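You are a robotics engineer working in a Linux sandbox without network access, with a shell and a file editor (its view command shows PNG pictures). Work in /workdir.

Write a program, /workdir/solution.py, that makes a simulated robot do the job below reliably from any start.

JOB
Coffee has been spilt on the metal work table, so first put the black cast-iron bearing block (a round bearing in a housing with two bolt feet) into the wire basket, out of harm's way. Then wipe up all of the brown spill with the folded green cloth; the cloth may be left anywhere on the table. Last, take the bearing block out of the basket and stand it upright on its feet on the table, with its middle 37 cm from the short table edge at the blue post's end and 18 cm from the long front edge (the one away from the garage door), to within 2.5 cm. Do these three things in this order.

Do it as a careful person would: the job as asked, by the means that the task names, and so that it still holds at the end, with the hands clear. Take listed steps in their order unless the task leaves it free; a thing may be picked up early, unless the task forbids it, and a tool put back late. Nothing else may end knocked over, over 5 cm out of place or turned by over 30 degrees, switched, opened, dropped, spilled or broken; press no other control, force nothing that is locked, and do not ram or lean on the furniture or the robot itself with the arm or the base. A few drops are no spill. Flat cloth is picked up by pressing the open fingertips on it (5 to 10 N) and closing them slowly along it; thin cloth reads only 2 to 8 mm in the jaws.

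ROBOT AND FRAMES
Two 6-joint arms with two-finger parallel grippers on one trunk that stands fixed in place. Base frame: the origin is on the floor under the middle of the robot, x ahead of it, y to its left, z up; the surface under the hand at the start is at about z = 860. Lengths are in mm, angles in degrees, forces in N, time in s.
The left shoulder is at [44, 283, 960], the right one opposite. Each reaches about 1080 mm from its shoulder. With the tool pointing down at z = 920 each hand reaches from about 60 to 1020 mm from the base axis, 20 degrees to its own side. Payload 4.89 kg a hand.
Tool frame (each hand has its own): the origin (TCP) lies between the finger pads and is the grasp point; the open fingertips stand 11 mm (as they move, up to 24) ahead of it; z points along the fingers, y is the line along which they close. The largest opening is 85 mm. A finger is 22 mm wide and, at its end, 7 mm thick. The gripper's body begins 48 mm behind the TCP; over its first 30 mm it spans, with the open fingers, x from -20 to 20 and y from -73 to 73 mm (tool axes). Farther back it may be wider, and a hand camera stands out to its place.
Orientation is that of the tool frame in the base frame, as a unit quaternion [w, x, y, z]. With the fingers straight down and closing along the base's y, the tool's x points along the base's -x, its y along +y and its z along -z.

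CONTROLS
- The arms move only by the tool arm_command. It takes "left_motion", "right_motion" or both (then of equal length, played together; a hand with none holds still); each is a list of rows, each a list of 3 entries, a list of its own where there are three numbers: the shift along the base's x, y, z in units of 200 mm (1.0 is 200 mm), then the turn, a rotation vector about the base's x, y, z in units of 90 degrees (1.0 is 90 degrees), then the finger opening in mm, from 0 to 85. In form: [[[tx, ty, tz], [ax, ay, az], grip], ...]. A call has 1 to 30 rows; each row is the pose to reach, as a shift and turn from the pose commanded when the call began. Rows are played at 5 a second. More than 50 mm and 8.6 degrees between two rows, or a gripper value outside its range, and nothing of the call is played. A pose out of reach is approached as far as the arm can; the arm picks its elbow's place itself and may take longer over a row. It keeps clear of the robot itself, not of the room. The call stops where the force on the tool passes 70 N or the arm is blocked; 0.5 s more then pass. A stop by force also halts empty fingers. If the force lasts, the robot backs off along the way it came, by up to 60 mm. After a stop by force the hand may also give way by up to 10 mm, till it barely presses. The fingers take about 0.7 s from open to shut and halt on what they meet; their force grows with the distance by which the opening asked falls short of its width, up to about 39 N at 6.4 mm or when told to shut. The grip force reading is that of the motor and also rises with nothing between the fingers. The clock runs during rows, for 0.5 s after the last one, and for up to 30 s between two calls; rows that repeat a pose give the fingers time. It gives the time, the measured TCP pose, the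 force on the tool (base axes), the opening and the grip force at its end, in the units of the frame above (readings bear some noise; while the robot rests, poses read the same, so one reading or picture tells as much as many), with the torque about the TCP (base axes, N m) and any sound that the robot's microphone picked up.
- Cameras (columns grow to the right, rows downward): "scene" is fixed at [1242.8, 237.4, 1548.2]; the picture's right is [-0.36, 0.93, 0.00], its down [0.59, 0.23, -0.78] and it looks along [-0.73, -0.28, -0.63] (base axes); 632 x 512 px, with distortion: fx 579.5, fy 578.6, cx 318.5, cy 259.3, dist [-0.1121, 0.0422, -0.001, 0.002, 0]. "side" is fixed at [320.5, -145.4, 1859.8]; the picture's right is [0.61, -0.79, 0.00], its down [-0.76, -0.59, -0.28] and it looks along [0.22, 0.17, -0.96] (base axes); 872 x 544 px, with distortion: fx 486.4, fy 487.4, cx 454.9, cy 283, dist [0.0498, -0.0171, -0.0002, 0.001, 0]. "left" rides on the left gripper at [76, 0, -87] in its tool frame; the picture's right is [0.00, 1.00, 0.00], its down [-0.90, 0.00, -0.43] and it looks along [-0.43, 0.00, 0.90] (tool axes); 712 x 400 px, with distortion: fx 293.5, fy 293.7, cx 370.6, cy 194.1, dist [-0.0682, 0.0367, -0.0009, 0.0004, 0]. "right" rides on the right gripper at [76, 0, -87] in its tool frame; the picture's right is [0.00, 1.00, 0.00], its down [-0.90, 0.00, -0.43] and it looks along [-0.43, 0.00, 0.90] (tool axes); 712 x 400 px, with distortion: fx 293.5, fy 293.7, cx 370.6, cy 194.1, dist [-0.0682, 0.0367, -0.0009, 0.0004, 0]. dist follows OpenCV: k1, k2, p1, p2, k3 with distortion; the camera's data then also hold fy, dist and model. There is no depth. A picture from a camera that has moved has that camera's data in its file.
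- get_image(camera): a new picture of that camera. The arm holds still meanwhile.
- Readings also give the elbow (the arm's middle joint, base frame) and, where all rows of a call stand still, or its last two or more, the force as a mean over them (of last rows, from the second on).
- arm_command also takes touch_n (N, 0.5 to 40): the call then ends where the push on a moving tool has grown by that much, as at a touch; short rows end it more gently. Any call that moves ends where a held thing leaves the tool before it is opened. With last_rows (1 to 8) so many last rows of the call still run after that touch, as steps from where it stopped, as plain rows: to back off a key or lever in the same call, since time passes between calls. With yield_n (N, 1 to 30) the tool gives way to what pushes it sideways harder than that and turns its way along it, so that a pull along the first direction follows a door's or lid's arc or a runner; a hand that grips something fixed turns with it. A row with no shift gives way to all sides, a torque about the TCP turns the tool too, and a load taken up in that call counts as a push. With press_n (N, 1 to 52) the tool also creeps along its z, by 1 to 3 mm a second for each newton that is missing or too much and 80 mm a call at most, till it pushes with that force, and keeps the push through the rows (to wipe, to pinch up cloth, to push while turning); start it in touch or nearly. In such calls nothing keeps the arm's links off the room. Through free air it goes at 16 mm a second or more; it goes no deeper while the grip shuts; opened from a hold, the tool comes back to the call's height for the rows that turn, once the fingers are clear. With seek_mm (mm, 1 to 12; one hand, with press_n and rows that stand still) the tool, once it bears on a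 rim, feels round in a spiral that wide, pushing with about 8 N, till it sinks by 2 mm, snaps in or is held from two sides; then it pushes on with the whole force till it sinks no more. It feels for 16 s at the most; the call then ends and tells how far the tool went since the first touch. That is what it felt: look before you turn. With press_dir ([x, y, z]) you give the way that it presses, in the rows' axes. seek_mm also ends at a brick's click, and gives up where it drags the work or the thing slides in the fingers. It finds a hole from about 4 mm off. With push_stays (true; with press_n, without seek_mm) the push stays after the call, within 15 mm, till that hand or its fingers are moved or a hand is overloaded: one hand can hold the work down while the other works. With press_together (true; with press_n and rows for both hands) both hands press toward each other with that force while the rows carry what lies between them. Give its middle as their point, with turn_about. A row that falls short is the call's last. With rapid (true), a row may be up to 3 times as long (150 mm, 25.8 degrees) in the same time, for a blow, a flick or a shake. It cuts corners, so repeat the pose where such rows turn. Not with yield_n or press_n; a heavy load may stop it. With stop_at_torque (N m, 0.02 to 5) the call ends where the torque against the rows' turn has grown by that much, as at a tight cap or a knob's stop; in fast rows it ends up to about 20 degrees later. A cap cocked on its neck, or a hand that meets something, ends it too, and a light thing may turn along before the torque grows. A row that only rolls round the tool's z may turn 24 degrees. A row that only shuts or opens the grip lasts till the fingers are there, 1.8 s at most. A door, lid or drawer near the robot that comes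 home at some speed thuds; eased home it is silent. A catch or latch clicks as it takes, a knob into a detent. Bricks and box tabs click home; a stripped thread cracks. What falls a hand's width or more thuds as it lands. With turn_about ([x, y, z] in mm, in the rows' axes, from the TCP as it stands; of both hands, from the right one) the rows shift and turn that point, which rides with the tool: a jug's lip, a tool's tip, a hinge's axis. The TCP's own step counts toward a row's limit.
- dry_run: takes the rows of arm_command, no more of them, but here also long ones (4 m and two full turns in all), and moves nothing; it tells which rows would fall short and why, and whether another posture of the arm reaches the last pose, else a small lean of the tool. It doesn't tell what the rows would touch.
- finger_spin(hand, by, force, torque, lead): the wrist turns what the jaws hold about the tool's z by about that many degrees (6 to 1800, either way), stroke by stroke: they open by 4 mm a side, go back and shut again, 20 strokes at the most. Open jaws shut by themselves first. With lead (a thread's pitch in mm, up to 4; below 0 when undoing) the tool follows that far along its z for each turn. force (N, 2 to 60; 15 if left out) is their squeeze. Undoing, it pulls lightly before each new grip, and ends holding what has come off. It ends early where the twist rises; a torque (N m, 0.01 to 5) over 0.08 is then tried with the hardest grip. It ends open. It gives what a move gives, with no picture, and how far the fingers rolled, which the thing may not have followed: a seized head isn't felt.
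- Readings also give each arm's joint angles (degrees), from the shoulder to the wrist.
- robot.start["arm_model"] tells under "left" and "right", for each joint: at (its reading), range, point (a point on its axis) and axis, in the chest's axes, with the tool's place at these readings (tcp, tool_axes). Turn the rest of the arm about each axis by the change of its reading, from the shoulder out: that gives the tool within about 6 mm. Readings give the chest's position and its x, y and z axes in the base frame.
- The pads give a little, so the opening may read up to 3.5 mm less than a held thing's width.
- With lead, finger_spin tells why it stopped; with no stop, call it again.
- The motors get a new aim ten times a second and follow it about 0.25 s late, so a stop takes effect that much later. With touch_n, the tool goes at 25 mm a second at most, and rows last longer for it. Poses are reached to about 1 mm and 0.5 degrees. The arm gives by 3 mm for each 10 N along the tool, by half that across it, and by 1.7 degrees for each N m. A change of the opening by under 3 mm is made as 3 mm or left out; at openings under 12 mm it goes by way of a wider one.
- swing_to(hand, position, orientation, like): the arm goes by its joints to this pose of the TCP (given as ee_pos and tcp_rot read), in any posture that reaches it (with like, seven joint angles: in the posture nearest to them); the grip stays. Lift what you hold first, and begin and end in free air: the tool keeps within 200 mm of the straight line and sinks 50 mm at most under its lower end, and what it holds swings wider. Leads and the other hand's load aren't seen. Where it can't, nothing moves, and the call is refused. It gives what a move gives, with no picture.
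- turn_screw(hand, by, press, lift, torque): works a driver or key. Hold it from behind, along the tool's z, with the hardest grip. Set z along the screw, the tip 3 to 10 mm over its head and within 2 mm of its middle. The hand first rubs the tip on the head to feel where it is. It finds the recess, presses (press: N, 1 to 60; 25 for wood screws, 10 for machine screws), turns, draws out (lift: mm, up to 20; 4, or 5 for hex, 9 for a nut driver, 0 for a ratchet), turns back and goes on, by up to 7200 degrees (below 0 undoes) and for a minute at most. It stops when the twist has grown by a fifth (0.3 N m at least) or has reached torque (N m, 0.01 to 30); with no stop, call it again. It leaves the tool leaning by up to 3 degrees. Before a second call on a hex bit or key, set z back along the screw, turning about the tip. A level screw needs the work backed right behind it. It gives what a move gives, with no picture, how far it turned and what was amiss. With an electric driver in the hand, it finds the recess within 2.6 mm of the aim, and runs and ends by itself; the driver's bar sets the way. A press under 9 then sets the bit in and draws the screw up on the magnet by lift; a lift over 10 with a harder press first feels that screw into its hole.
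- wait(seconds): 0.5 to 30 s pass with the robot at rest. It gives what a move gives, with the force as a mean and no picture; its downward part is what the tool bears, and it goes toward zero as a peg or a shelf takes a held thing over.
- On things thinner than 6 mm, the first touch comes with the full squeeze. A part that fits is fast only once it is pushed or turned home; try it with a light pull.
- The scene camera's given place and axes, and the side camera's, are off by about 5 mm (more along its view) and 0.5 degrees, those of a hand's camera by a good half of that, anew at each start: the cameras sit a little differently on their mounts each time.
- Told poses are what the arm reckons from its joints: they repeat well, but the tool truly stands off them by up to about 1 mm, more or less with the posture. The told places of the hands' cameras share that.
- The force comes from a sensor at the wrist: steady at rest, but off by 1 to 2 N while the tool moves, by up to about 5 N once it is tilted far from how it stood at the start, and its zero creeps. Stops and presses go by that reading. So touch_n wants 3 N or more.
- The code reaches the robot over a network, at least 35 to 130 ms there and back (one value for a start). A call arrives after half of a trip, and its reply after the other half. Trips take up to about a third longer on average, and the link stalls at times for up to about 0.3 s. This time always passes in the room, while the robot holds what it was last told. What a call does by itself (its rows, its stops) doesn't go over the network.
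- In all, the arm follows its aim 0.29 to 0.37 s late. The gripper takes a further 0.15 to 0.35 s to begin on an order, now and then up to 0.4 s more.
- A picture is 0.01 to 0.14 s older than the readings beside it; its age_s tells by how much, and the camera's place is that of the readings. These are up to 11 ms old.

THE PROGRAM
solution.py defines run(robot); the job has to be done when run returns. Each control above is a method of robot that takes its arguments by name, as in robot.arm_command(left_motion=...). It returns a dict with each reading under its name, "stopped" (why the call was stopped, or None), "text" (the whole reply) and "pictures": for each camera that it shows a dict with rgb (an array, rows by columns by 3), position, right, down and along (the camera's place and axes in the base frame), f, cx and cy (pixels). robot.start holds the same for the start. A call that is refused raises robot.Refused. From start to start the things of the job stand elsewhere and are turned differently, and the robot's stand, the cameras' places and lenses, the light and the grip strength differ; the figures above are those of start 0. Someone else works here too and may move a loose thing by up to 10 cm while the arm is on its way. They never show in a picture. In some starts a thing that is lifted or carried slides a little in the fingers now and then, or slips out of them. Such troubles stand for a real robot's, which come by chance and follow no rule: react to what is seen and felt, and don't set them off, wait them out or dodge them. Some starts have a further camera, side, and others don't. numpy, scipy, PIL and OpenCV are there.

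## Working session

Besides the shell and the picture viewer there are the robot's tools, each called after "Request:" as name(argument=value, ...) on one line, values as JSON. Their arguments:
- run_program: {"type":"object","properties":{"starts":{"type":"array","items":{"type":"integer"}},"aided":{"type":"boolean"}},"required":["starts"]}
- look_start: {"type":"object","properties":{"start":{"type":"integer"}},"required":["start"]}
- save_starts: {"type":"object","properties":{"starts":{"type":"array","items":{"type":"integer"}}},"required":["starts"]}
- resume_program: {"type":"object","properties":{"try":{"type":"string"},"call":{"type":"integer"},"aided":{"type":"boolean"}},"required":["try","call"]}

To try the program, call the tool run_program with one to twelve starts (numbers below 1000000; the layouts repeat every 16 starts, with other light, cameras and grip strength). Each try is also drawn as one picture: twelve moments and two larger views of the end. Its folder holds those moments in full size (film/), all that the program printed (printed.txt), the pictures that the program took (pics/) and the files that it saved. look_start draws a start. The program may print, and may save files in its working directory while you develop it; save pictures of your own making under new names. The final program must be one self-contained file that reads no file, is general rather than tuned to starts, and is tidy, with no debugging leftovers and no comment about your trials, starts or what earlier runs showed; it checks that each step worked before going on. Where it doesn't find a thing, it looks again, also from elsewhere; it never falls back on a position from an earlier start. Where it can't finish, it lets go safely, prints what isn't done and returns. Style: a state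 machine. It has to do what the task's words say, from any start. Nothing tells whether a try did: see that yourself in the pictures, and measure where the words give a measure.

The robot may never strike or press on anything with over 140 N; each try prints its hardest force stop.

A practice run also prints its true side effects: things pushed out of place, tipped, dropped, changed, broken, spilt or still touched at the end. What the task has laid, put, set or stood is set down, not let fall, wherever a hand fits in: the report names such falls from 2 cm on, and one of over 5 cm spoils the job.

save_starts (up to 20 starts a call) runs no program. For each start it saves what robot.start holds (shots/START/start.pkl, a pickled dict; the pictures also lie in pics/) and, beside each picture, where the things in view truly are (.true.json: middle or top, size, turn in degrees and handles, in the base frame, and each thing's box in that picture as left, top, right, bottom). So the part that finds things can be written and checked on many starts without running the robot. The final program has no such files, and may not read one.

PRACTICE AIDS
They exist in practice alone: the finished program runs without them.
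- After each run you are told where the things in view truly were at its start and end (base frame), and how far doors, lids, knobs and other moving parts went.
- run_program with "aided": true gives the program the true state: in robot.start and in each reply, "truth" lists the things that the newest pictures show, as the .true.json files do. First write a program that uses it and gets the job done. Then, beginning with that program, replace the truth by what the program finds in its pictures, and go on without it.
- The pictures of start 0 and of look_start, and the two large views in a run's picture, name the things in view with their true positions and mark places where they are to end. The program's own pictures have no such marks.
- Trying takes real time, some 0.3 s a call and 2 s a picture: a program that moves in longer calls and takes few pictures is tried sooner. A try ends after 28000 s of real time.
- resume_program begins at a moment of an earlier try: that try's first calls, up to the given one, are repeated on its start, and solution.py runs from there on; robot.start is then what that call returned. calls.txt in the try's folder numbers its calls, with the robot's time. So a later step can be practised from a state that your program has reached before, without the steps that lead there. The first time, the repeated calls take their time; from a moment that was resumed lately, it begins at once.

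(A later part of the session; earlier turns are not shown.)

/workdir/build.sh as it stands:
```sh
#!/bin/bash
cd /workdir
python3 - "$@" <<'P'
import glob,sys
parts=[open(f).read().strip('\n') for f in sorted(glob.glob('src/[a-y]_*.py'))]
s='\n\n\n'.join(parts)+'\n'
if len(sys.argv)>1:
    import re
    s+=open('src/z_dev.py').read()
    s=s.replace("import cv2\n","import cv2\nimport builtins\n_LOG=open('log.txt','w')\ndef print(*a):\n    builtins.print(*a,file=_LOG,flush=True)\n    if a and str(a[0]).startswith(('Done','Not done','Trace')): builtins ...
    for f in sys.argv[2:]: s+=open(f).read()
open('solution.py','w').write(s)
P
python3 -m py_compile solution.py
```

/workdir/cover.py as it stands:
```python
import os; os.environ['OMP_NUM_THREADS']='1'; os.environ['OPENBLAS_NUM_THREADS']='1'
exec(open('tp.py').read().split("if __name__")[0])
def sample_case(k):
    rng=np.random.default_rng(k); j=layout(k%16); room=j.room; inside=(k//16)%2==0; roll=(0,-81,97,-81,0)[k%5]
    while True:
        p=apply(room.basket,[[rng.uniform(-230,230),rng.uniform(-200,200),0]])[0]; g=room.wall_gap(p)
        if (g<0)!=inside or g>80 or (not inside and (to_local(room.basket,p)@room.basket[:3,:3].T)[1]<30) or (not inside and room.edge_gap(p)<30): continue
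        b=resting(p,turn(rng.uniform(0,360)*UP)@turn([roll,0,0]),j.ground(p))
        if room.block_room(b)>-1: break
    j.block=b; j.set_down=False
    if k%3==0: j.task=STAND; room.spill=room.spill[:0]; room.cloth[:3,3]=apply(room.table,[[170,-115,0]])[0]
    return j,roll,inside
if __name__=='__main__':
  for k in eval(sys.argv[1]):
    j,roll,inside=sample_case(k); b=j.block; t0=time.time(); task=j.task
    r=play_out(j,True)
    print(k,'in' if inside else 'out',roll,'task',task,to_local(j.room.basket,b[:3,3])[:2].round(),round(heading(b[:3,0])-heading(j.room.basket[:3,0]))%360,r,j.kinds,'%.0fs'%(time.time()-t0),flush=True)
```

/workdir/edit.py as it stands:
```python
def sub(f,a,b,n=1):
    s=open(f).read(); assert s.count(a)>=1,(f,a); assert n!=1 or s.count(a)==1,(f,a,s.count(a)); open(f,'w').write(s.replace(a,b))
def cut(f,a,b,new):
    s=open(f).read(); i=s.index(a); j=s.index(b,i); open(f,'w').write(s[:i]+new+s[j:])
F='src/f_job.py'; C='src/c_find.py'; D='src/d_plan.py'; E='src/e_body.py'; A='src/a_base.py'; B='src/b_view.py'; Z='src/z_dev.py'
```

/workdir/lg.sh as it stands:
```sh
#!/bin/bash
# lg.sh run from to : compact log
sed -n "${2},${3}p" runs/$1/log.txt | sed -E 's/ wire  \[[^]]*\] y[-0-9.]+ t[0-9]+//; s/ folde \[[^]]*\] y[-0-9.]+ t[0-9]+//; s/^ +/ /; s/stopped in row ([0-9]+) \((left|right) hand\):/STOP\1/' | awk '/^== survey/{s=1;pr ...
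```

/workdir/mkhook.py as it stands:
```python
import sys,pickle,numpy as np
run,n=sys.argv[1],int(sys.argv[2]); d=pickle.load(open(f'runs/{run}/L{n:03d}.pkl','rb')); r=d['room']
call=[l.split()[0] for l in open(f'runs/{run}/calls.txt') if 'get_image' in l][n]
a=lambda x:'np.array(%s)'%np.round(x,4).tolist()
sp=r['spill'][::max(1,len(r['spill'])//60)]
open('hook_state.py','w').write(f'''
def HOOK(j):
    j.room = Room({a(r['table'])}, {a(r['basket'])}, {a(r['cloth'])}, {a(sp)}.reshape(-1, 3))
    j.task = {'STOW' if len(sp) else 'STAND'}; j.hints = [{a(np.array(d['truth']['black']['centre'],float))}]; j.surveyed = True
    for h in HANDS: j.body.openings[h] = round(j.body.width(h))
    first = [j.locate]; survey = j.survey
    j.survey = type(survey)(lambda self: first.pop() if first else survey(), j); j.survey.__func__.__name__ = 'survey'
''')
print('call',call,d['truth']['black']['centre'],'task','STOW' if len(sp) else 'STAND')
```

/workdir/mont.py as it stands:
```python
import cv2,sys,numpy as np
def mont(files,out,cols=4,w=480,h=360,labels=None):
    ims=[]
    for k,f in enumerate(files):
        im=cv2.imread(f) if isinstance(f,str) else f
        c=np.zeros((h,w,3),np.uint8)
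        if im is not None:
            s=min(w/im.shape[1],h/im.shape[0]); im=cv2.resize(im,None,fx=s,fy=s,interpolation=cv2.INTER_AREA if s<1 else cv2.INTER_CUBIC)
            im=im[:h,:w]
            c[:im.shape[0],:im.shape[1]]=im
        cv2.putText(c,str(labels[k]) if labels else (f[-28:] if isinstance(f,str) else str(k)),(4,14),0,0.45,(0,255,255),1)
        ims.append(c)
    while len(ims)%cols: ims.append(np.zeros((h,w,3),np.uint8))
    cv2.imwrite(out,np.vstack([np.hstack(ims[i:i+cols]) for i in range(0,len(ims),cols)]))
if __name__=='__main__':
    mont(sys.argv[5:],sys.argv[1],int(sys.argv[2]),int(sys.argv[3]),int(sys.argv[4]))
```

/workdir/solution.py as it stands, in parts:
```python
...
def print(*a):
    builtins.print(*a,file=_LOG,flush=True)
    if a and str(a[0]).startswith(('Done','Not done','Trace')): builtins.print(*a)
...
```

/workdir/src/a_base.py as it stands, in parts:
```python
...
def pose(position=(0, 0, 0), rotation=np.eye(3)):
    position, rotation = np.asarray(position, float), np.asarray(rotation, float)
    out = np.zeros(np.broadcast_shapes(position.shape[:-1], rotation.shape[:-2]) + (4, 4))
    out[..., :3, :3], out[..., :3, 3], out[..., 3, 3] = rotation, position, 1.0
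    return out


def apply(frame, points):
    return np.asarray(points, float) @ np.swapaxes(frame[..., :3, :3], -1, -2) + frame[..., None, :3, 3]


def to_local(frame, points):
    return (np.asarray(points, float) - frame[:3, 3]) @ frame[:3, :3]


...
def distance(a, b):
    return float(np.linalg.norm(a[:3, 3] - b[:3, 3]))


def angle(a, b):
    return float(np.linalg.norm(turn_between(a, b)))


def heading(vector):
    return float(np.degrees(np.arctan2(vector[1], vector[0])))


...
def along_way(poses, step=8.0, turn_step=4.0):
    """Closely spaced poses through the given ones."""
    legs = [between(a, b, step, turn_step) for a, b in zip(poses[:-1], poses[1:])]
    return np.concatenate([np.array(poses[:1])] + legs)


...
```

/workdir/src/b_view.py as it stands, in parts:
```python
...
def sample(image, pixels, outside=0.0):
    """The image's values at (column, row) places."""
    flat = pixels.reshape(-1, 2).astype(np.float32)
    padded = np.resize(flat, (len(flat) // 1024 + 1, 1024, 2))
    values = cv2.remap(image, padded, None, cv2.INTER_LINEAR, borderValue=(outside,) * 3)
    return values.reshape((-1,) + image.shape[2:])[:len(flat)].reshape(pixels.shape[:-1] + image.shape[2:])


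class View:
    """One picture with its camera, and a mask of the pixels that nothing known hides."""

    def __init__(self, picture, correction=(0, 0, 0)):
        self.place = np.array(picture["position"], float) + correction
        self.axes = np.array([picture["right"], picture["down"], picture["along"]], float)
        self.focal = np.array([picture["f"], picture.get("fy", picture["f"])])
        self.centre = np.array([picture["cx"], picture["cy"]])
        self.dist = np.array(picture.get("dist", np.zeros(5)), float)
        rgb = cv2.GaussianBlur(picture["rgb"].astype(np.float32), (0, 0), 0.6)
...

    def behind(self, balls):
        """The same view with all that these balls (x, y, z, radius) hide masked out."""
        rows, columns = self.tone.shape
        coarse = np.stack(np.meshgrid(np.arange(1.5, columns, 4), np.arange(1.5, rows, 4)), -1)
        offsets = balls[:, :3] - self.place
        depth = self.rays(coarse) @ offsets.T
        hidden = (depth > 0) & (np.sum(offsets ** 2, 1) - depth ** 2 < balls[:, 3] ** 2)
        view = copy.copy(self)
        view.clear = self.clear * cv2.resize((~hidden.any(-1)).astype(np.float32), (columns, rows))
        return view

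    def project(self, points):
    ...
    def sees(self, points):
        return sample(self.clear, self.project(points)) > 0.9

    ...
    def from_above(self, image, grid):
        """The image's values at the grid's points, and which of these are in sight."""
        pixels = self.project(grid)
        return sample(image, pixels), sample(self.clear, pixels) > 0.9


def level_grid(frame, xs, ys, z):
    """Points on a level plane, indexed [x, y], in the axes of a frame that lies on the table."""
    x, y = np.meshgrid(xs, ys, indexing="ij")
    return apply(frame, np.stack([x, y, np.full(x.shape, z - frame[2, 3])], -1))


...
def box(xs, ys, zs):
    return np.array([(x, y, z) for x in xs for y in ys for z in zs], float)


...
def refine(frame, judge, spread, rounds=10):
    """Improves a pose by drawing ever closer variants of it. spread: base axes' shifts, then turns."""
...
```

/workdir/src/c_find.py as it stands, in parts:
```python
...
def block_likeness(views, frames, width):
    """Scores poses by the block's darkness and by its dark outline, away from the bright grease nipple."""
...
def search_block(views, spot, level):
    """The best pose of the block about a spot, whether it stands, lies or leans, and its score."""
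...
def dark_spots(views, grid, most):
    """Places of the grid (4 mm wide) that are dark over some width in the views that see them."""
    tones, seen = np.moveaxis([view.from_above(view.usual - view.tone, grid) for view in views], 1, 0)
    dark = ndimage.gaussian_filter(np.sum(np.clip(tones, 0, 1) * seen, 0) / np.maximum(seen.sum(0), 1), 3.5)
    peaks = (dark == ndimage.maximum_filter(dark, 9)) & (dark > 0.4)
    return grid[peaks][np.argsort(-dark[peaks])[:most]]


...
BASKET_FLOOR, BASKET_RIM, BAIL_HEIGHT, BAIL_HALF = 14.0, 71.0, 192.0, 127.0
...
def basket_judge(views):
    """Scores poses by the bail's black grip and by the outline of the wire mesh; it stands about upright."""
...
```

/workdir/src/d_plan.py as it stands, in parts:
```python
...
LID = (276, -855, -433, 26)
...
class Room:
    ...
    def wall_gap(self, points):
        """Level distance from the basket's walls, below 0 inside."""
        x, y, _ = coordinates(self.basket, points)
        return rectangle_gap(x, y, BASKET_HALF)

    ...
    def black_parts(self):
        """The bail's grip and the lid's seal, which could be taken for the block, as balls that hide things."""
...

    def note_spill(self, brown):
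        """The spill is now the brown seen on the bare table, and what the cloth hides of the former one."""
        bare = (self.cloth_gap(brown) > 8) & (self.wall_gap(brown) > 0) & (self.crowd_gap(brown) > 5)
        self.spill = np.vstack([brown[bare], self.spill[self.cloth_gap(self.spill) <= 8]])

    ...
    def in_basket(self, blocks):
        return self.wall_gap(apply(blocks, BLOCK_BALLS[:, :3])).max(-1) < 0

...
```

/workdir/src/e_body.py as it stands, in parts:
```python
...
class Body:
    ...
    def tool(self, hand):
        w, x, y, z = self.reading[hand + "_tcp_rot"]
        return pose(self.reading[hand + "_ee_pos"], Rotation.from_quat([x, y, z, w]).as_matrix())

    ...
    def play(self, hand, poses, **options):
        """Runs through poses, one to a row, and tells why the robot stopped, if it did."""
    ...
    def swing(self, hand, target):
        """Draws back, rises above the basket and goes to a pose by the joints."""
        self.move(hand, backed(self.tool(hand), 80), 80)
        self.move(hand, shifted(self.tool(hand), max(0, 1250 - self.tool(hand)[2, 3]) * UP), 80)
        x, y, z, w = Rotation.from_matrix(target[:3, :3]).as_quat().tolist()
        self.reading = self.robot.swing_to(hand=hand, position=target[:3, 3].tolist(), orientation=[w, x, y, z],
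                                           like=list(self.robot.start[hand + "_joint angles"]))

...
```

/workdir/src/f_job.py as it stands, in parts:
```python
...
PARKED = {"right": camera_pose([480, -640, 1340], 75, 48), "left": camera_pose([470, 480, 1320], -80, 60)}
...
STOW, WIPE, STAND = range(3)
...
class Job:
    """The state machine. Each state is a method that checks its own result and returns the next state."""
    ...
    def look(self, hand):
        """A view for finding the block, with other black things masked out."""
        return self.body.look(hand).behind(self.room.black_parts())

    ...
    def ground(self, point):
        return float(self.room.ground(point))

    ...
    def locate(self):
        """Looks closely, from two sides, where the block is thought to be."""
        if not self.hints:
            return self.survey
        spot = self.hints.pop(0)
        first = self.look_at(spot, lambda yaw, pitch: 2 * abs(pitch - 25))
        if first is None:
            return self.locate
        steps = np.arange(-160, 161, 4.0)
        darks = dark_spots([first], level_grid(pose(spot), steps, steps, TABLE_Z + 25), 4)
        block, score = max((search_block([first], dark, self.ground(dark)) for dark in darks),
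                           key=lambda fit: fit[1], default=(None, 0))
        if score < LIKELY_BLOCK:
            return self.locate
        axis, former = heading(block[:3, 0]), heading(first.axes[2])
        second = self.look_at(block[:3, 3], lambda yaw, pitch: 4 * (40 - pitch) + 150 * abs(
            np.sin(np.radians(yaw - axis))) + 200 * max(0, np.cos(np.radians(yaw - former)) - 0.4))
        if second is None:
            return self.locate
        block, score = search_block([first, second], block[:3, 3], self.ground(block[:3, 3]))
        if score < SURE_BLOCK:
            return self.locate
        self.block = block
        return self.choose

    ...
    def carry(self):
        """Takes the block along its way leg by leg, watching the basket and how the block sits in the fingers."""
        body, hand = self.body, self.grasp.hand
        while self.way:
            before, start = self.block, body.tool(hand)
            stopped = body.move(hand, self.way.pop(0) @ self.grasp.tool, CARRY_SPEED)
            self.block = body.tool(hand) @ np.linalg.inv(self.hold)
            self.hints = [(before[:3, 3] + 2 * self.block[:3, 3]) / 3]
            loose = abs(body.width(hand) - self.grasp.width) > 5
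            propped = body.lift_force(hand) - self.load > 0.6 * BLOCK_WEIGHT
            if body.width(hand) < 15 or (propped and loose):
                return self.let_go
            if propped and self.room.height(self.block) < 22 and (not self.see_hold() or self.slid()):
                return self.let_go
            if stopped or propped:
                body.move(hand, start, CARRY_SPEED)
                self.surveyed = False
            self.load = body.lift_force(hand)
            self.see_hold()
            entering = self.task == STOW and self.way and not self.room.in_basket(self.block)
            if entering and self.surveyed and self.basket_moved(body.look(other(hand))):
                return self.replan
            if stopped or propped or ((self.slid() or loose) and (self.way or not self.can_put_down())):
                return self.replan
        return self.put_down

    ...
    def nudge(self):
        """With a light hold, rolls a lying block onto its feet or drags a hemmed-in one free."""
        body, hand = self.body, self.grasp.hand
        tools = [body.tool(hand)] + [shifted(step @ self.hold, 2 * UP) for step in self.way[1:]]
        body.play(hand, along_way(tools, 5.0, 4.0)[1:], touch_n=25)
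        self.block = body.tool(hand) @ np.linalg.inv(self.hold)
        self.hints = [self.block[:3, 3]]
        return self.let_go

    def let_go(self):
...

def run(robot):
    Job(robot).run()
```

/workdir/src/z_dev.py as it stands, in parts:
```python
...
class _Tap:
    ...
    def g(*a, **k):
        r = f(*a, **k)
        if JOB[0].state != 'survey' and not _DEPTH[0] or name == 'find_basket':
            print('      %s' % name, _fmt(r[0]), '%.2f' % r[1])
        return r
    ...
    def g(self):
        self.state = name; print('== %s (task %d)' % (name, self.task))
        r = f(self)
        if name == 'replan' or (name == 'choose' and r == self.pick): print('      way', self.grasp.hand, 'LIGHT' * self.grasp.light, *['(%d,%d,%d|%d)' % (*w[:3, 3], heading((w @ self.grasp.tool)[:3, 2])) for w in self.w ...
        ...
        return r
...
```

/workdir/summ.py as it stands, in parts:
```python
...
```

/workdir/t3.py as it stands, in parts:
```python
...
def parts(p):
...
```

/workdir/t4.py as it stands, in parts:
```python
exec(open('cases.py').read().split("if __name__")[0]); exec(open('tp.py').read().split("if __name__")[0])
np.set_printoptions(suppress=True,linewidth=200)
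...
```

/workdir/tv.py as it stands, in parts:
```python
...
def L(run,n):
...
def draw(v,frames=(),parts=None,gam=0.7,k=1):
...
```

View /workdir/v/a.png

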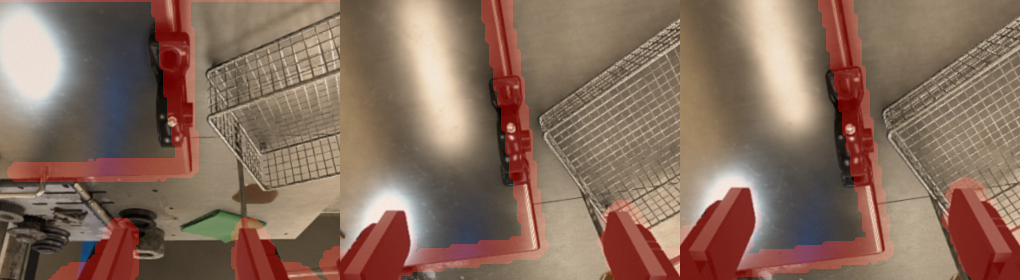

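```bash
cd /workdir && cat > t8.py <<'E'
exec(open('tv.py').read())
import re,sys
rng=np.random.default_rng(0)
cases=[]
for d in sorted(glob.glob('runs/029_*')+glob.glob('runs/027_*')):
    st=''
    for l in open(d+'/log.txt'):
        m=re.match(r'== (\w+)',l)
        if m: st=m.group(1)
        m=re.match(r'   look (\d+)',l)
        if m and st=='locate' and '029_start67' not in d: cases.append((d[5:],int(m.group(1))))
print(len(cases))
out=[]
for k in rng.permutation(len(cases))[:36]:
    run,n=cases[k]; v=L(run,n); r=v.room; parts=r.black_parts(); g=v.behind(parts[:13]); m=v.behind(parts)
    t=v.d['truth'].get('black'); t=np.array(t['centre']) if t else np.zeros(3)
    seal=parts[13:,:3]; ok=g.sees(seal)&(np.linalg.norm(seal-t,axis=1)>120)&(np.linalg.norm(seal-v.place,axis=1)<480)
    if not ok.any(): continue
    S=seal[ok][::max(1,ok.sum()//3)]
    fits=[search_block([g],s,float(r.ground(s))) for s in S]
    b,s=max(fits,key=lambda f:f[1])
    print(run,n,'%.2f masked %.2f'%(s,block_likeness([m],b[None],2.0)[0]),to_local(r.table,b[:3,3]).round(),b[2,:3].round(1),flush=True)
E
timeout 560 python3 t8.py
```

```text
176
027_start65 152 0.32 masked 0.17 [ 253. -629.   59.] [-0. -0.  1.]
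027_start65 88 0.33 masked 0.00 [ 254. -671.   58.] [ 0. -0.  1.]
029_start69 12 0.52 masked 0.22 [ 467. -442.   57.] [-0.1 -0.9  0.5]
027_start71 19 0.42 masked -0.08 [ 272. -500.   58.] [-0.   0.8  0.7]
027_start71 4 0.55 masked 0.18 [ 337. -439.   58.] [-0.1  0.8  0.6]
027_start66 4 0.56 masked 0.20 [ 317. -450.   58.] [-0.1  0.9  0.4]
027_start66 76 0.39 masked 0.14 [ 258. -524.   59.] [-0. -0.  1.]
027_start65 176 0.40 masked 0.23 [ 257. -828.   60.] [-0.  -0.7  0.8]
027_start66 75 0.70 masked -0.00 [ 268. -544.   59.] [-0.  -0.7  0.7]
027_start64 32 0.33 masked -0.16 [ 258. -585.   61.] [-0.  -0.5  0.8]
029_start72 55 0.37 masked 0.20 [ 306. -551.   59.] [-0. -0.  1.]
029_start65 4 0.55 masked 0.18 [ 296. -419.   94.] [-0.8 -0.   0.6]
027_start65 184 0.33 masked -0.09 [ 254. -556.   58.] [0. 0. 1.]
029_start72 26 0.43 masked 0.16 [ 309. -512.   59.] [ 0. -0.  1.]
027_start66 45 0.39 masked 0.10 [ 255. -614.   59.] [ 0. -0.  1.]
029_start72 54 0.43 masked -0.03 [ 259. -755.   60.] [-0.   0.6  0.8]
027_start65 145 0.33 masked -0.10 [ 255. -671.   58.] [0. 0. 1.]
027_start65 157 0.37 masked 0.29 [ 250. -651.   58.] [-0.   0.6  0.8]
027_start65 17 0.56 masked -0.06 [ 326. -444.   57.] [-0.  -0.9  0.5]
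029_start69 48 0.30 masked 0.15 [ 262. -474.   47.] [ 0.  -1.   0.2]
027_start66 59 0.43 masked 0.32 [ 259. -831.   61.] [-0.  -0.6  0.8]
029_start69 19 0.54 masked 0.15 [ 388. -445.   55.] [0.  0.9 0.5]
029_start65 56 0.37 masked 0.21 [ 272. -835.   60.] [-0.  -0.6  0.8]
027_start65 124 0.35 masked 0.28 [ 251. -640.   58.] [-0.  -0.6  0.8]
027_start74 65 0.62 masked 0.01 [ 255. -771.   58.] [0.  0.6 0.8]
027_start70 5 0.43 masked 0.43 [ 543. -419.   47.] [-0.  -1.   0.2]
027_start65 93 0.29 masked -0.08 [ 266. -674.   47.] [ 0.  -1.   0.2]
029_start72 19 0.39 masked 0.09 [ 321. -456.   47.] [ 0.  -1.   0.2]
029_start74 53 0.49 masked 0.15 [ 252. -798.   60.] [-0.  -0.6  0.8]
027_start66 48 0.42 masked -0.02 [ 271. -706.   59.] [-0.   0.7  0.7]
027_start65 100 0.37 masked 0.28 [ 250. -662.   58.] [-0.   0.6  0.8]
027_start74 45 0.53 masked -0.09 [ 258. -500.   61.] [-0.  -0.7  0.7]
027_start65 180 0.42 masked 0.31 [ 257. -828.   60.] [-0.  -0.7  0.8]
029_start74 28 0.58 masked -0.04 [ 395. -444.   57.] [0.  0.9 0.5]
027_start65 72 0.34 masked -0.04 [ 254. -672.   58.] [0. 0. 1.]
027_start66 31 0.31 masked 0.38 [ 382. -423.   79.] [-0.4  0.   0.9]
```

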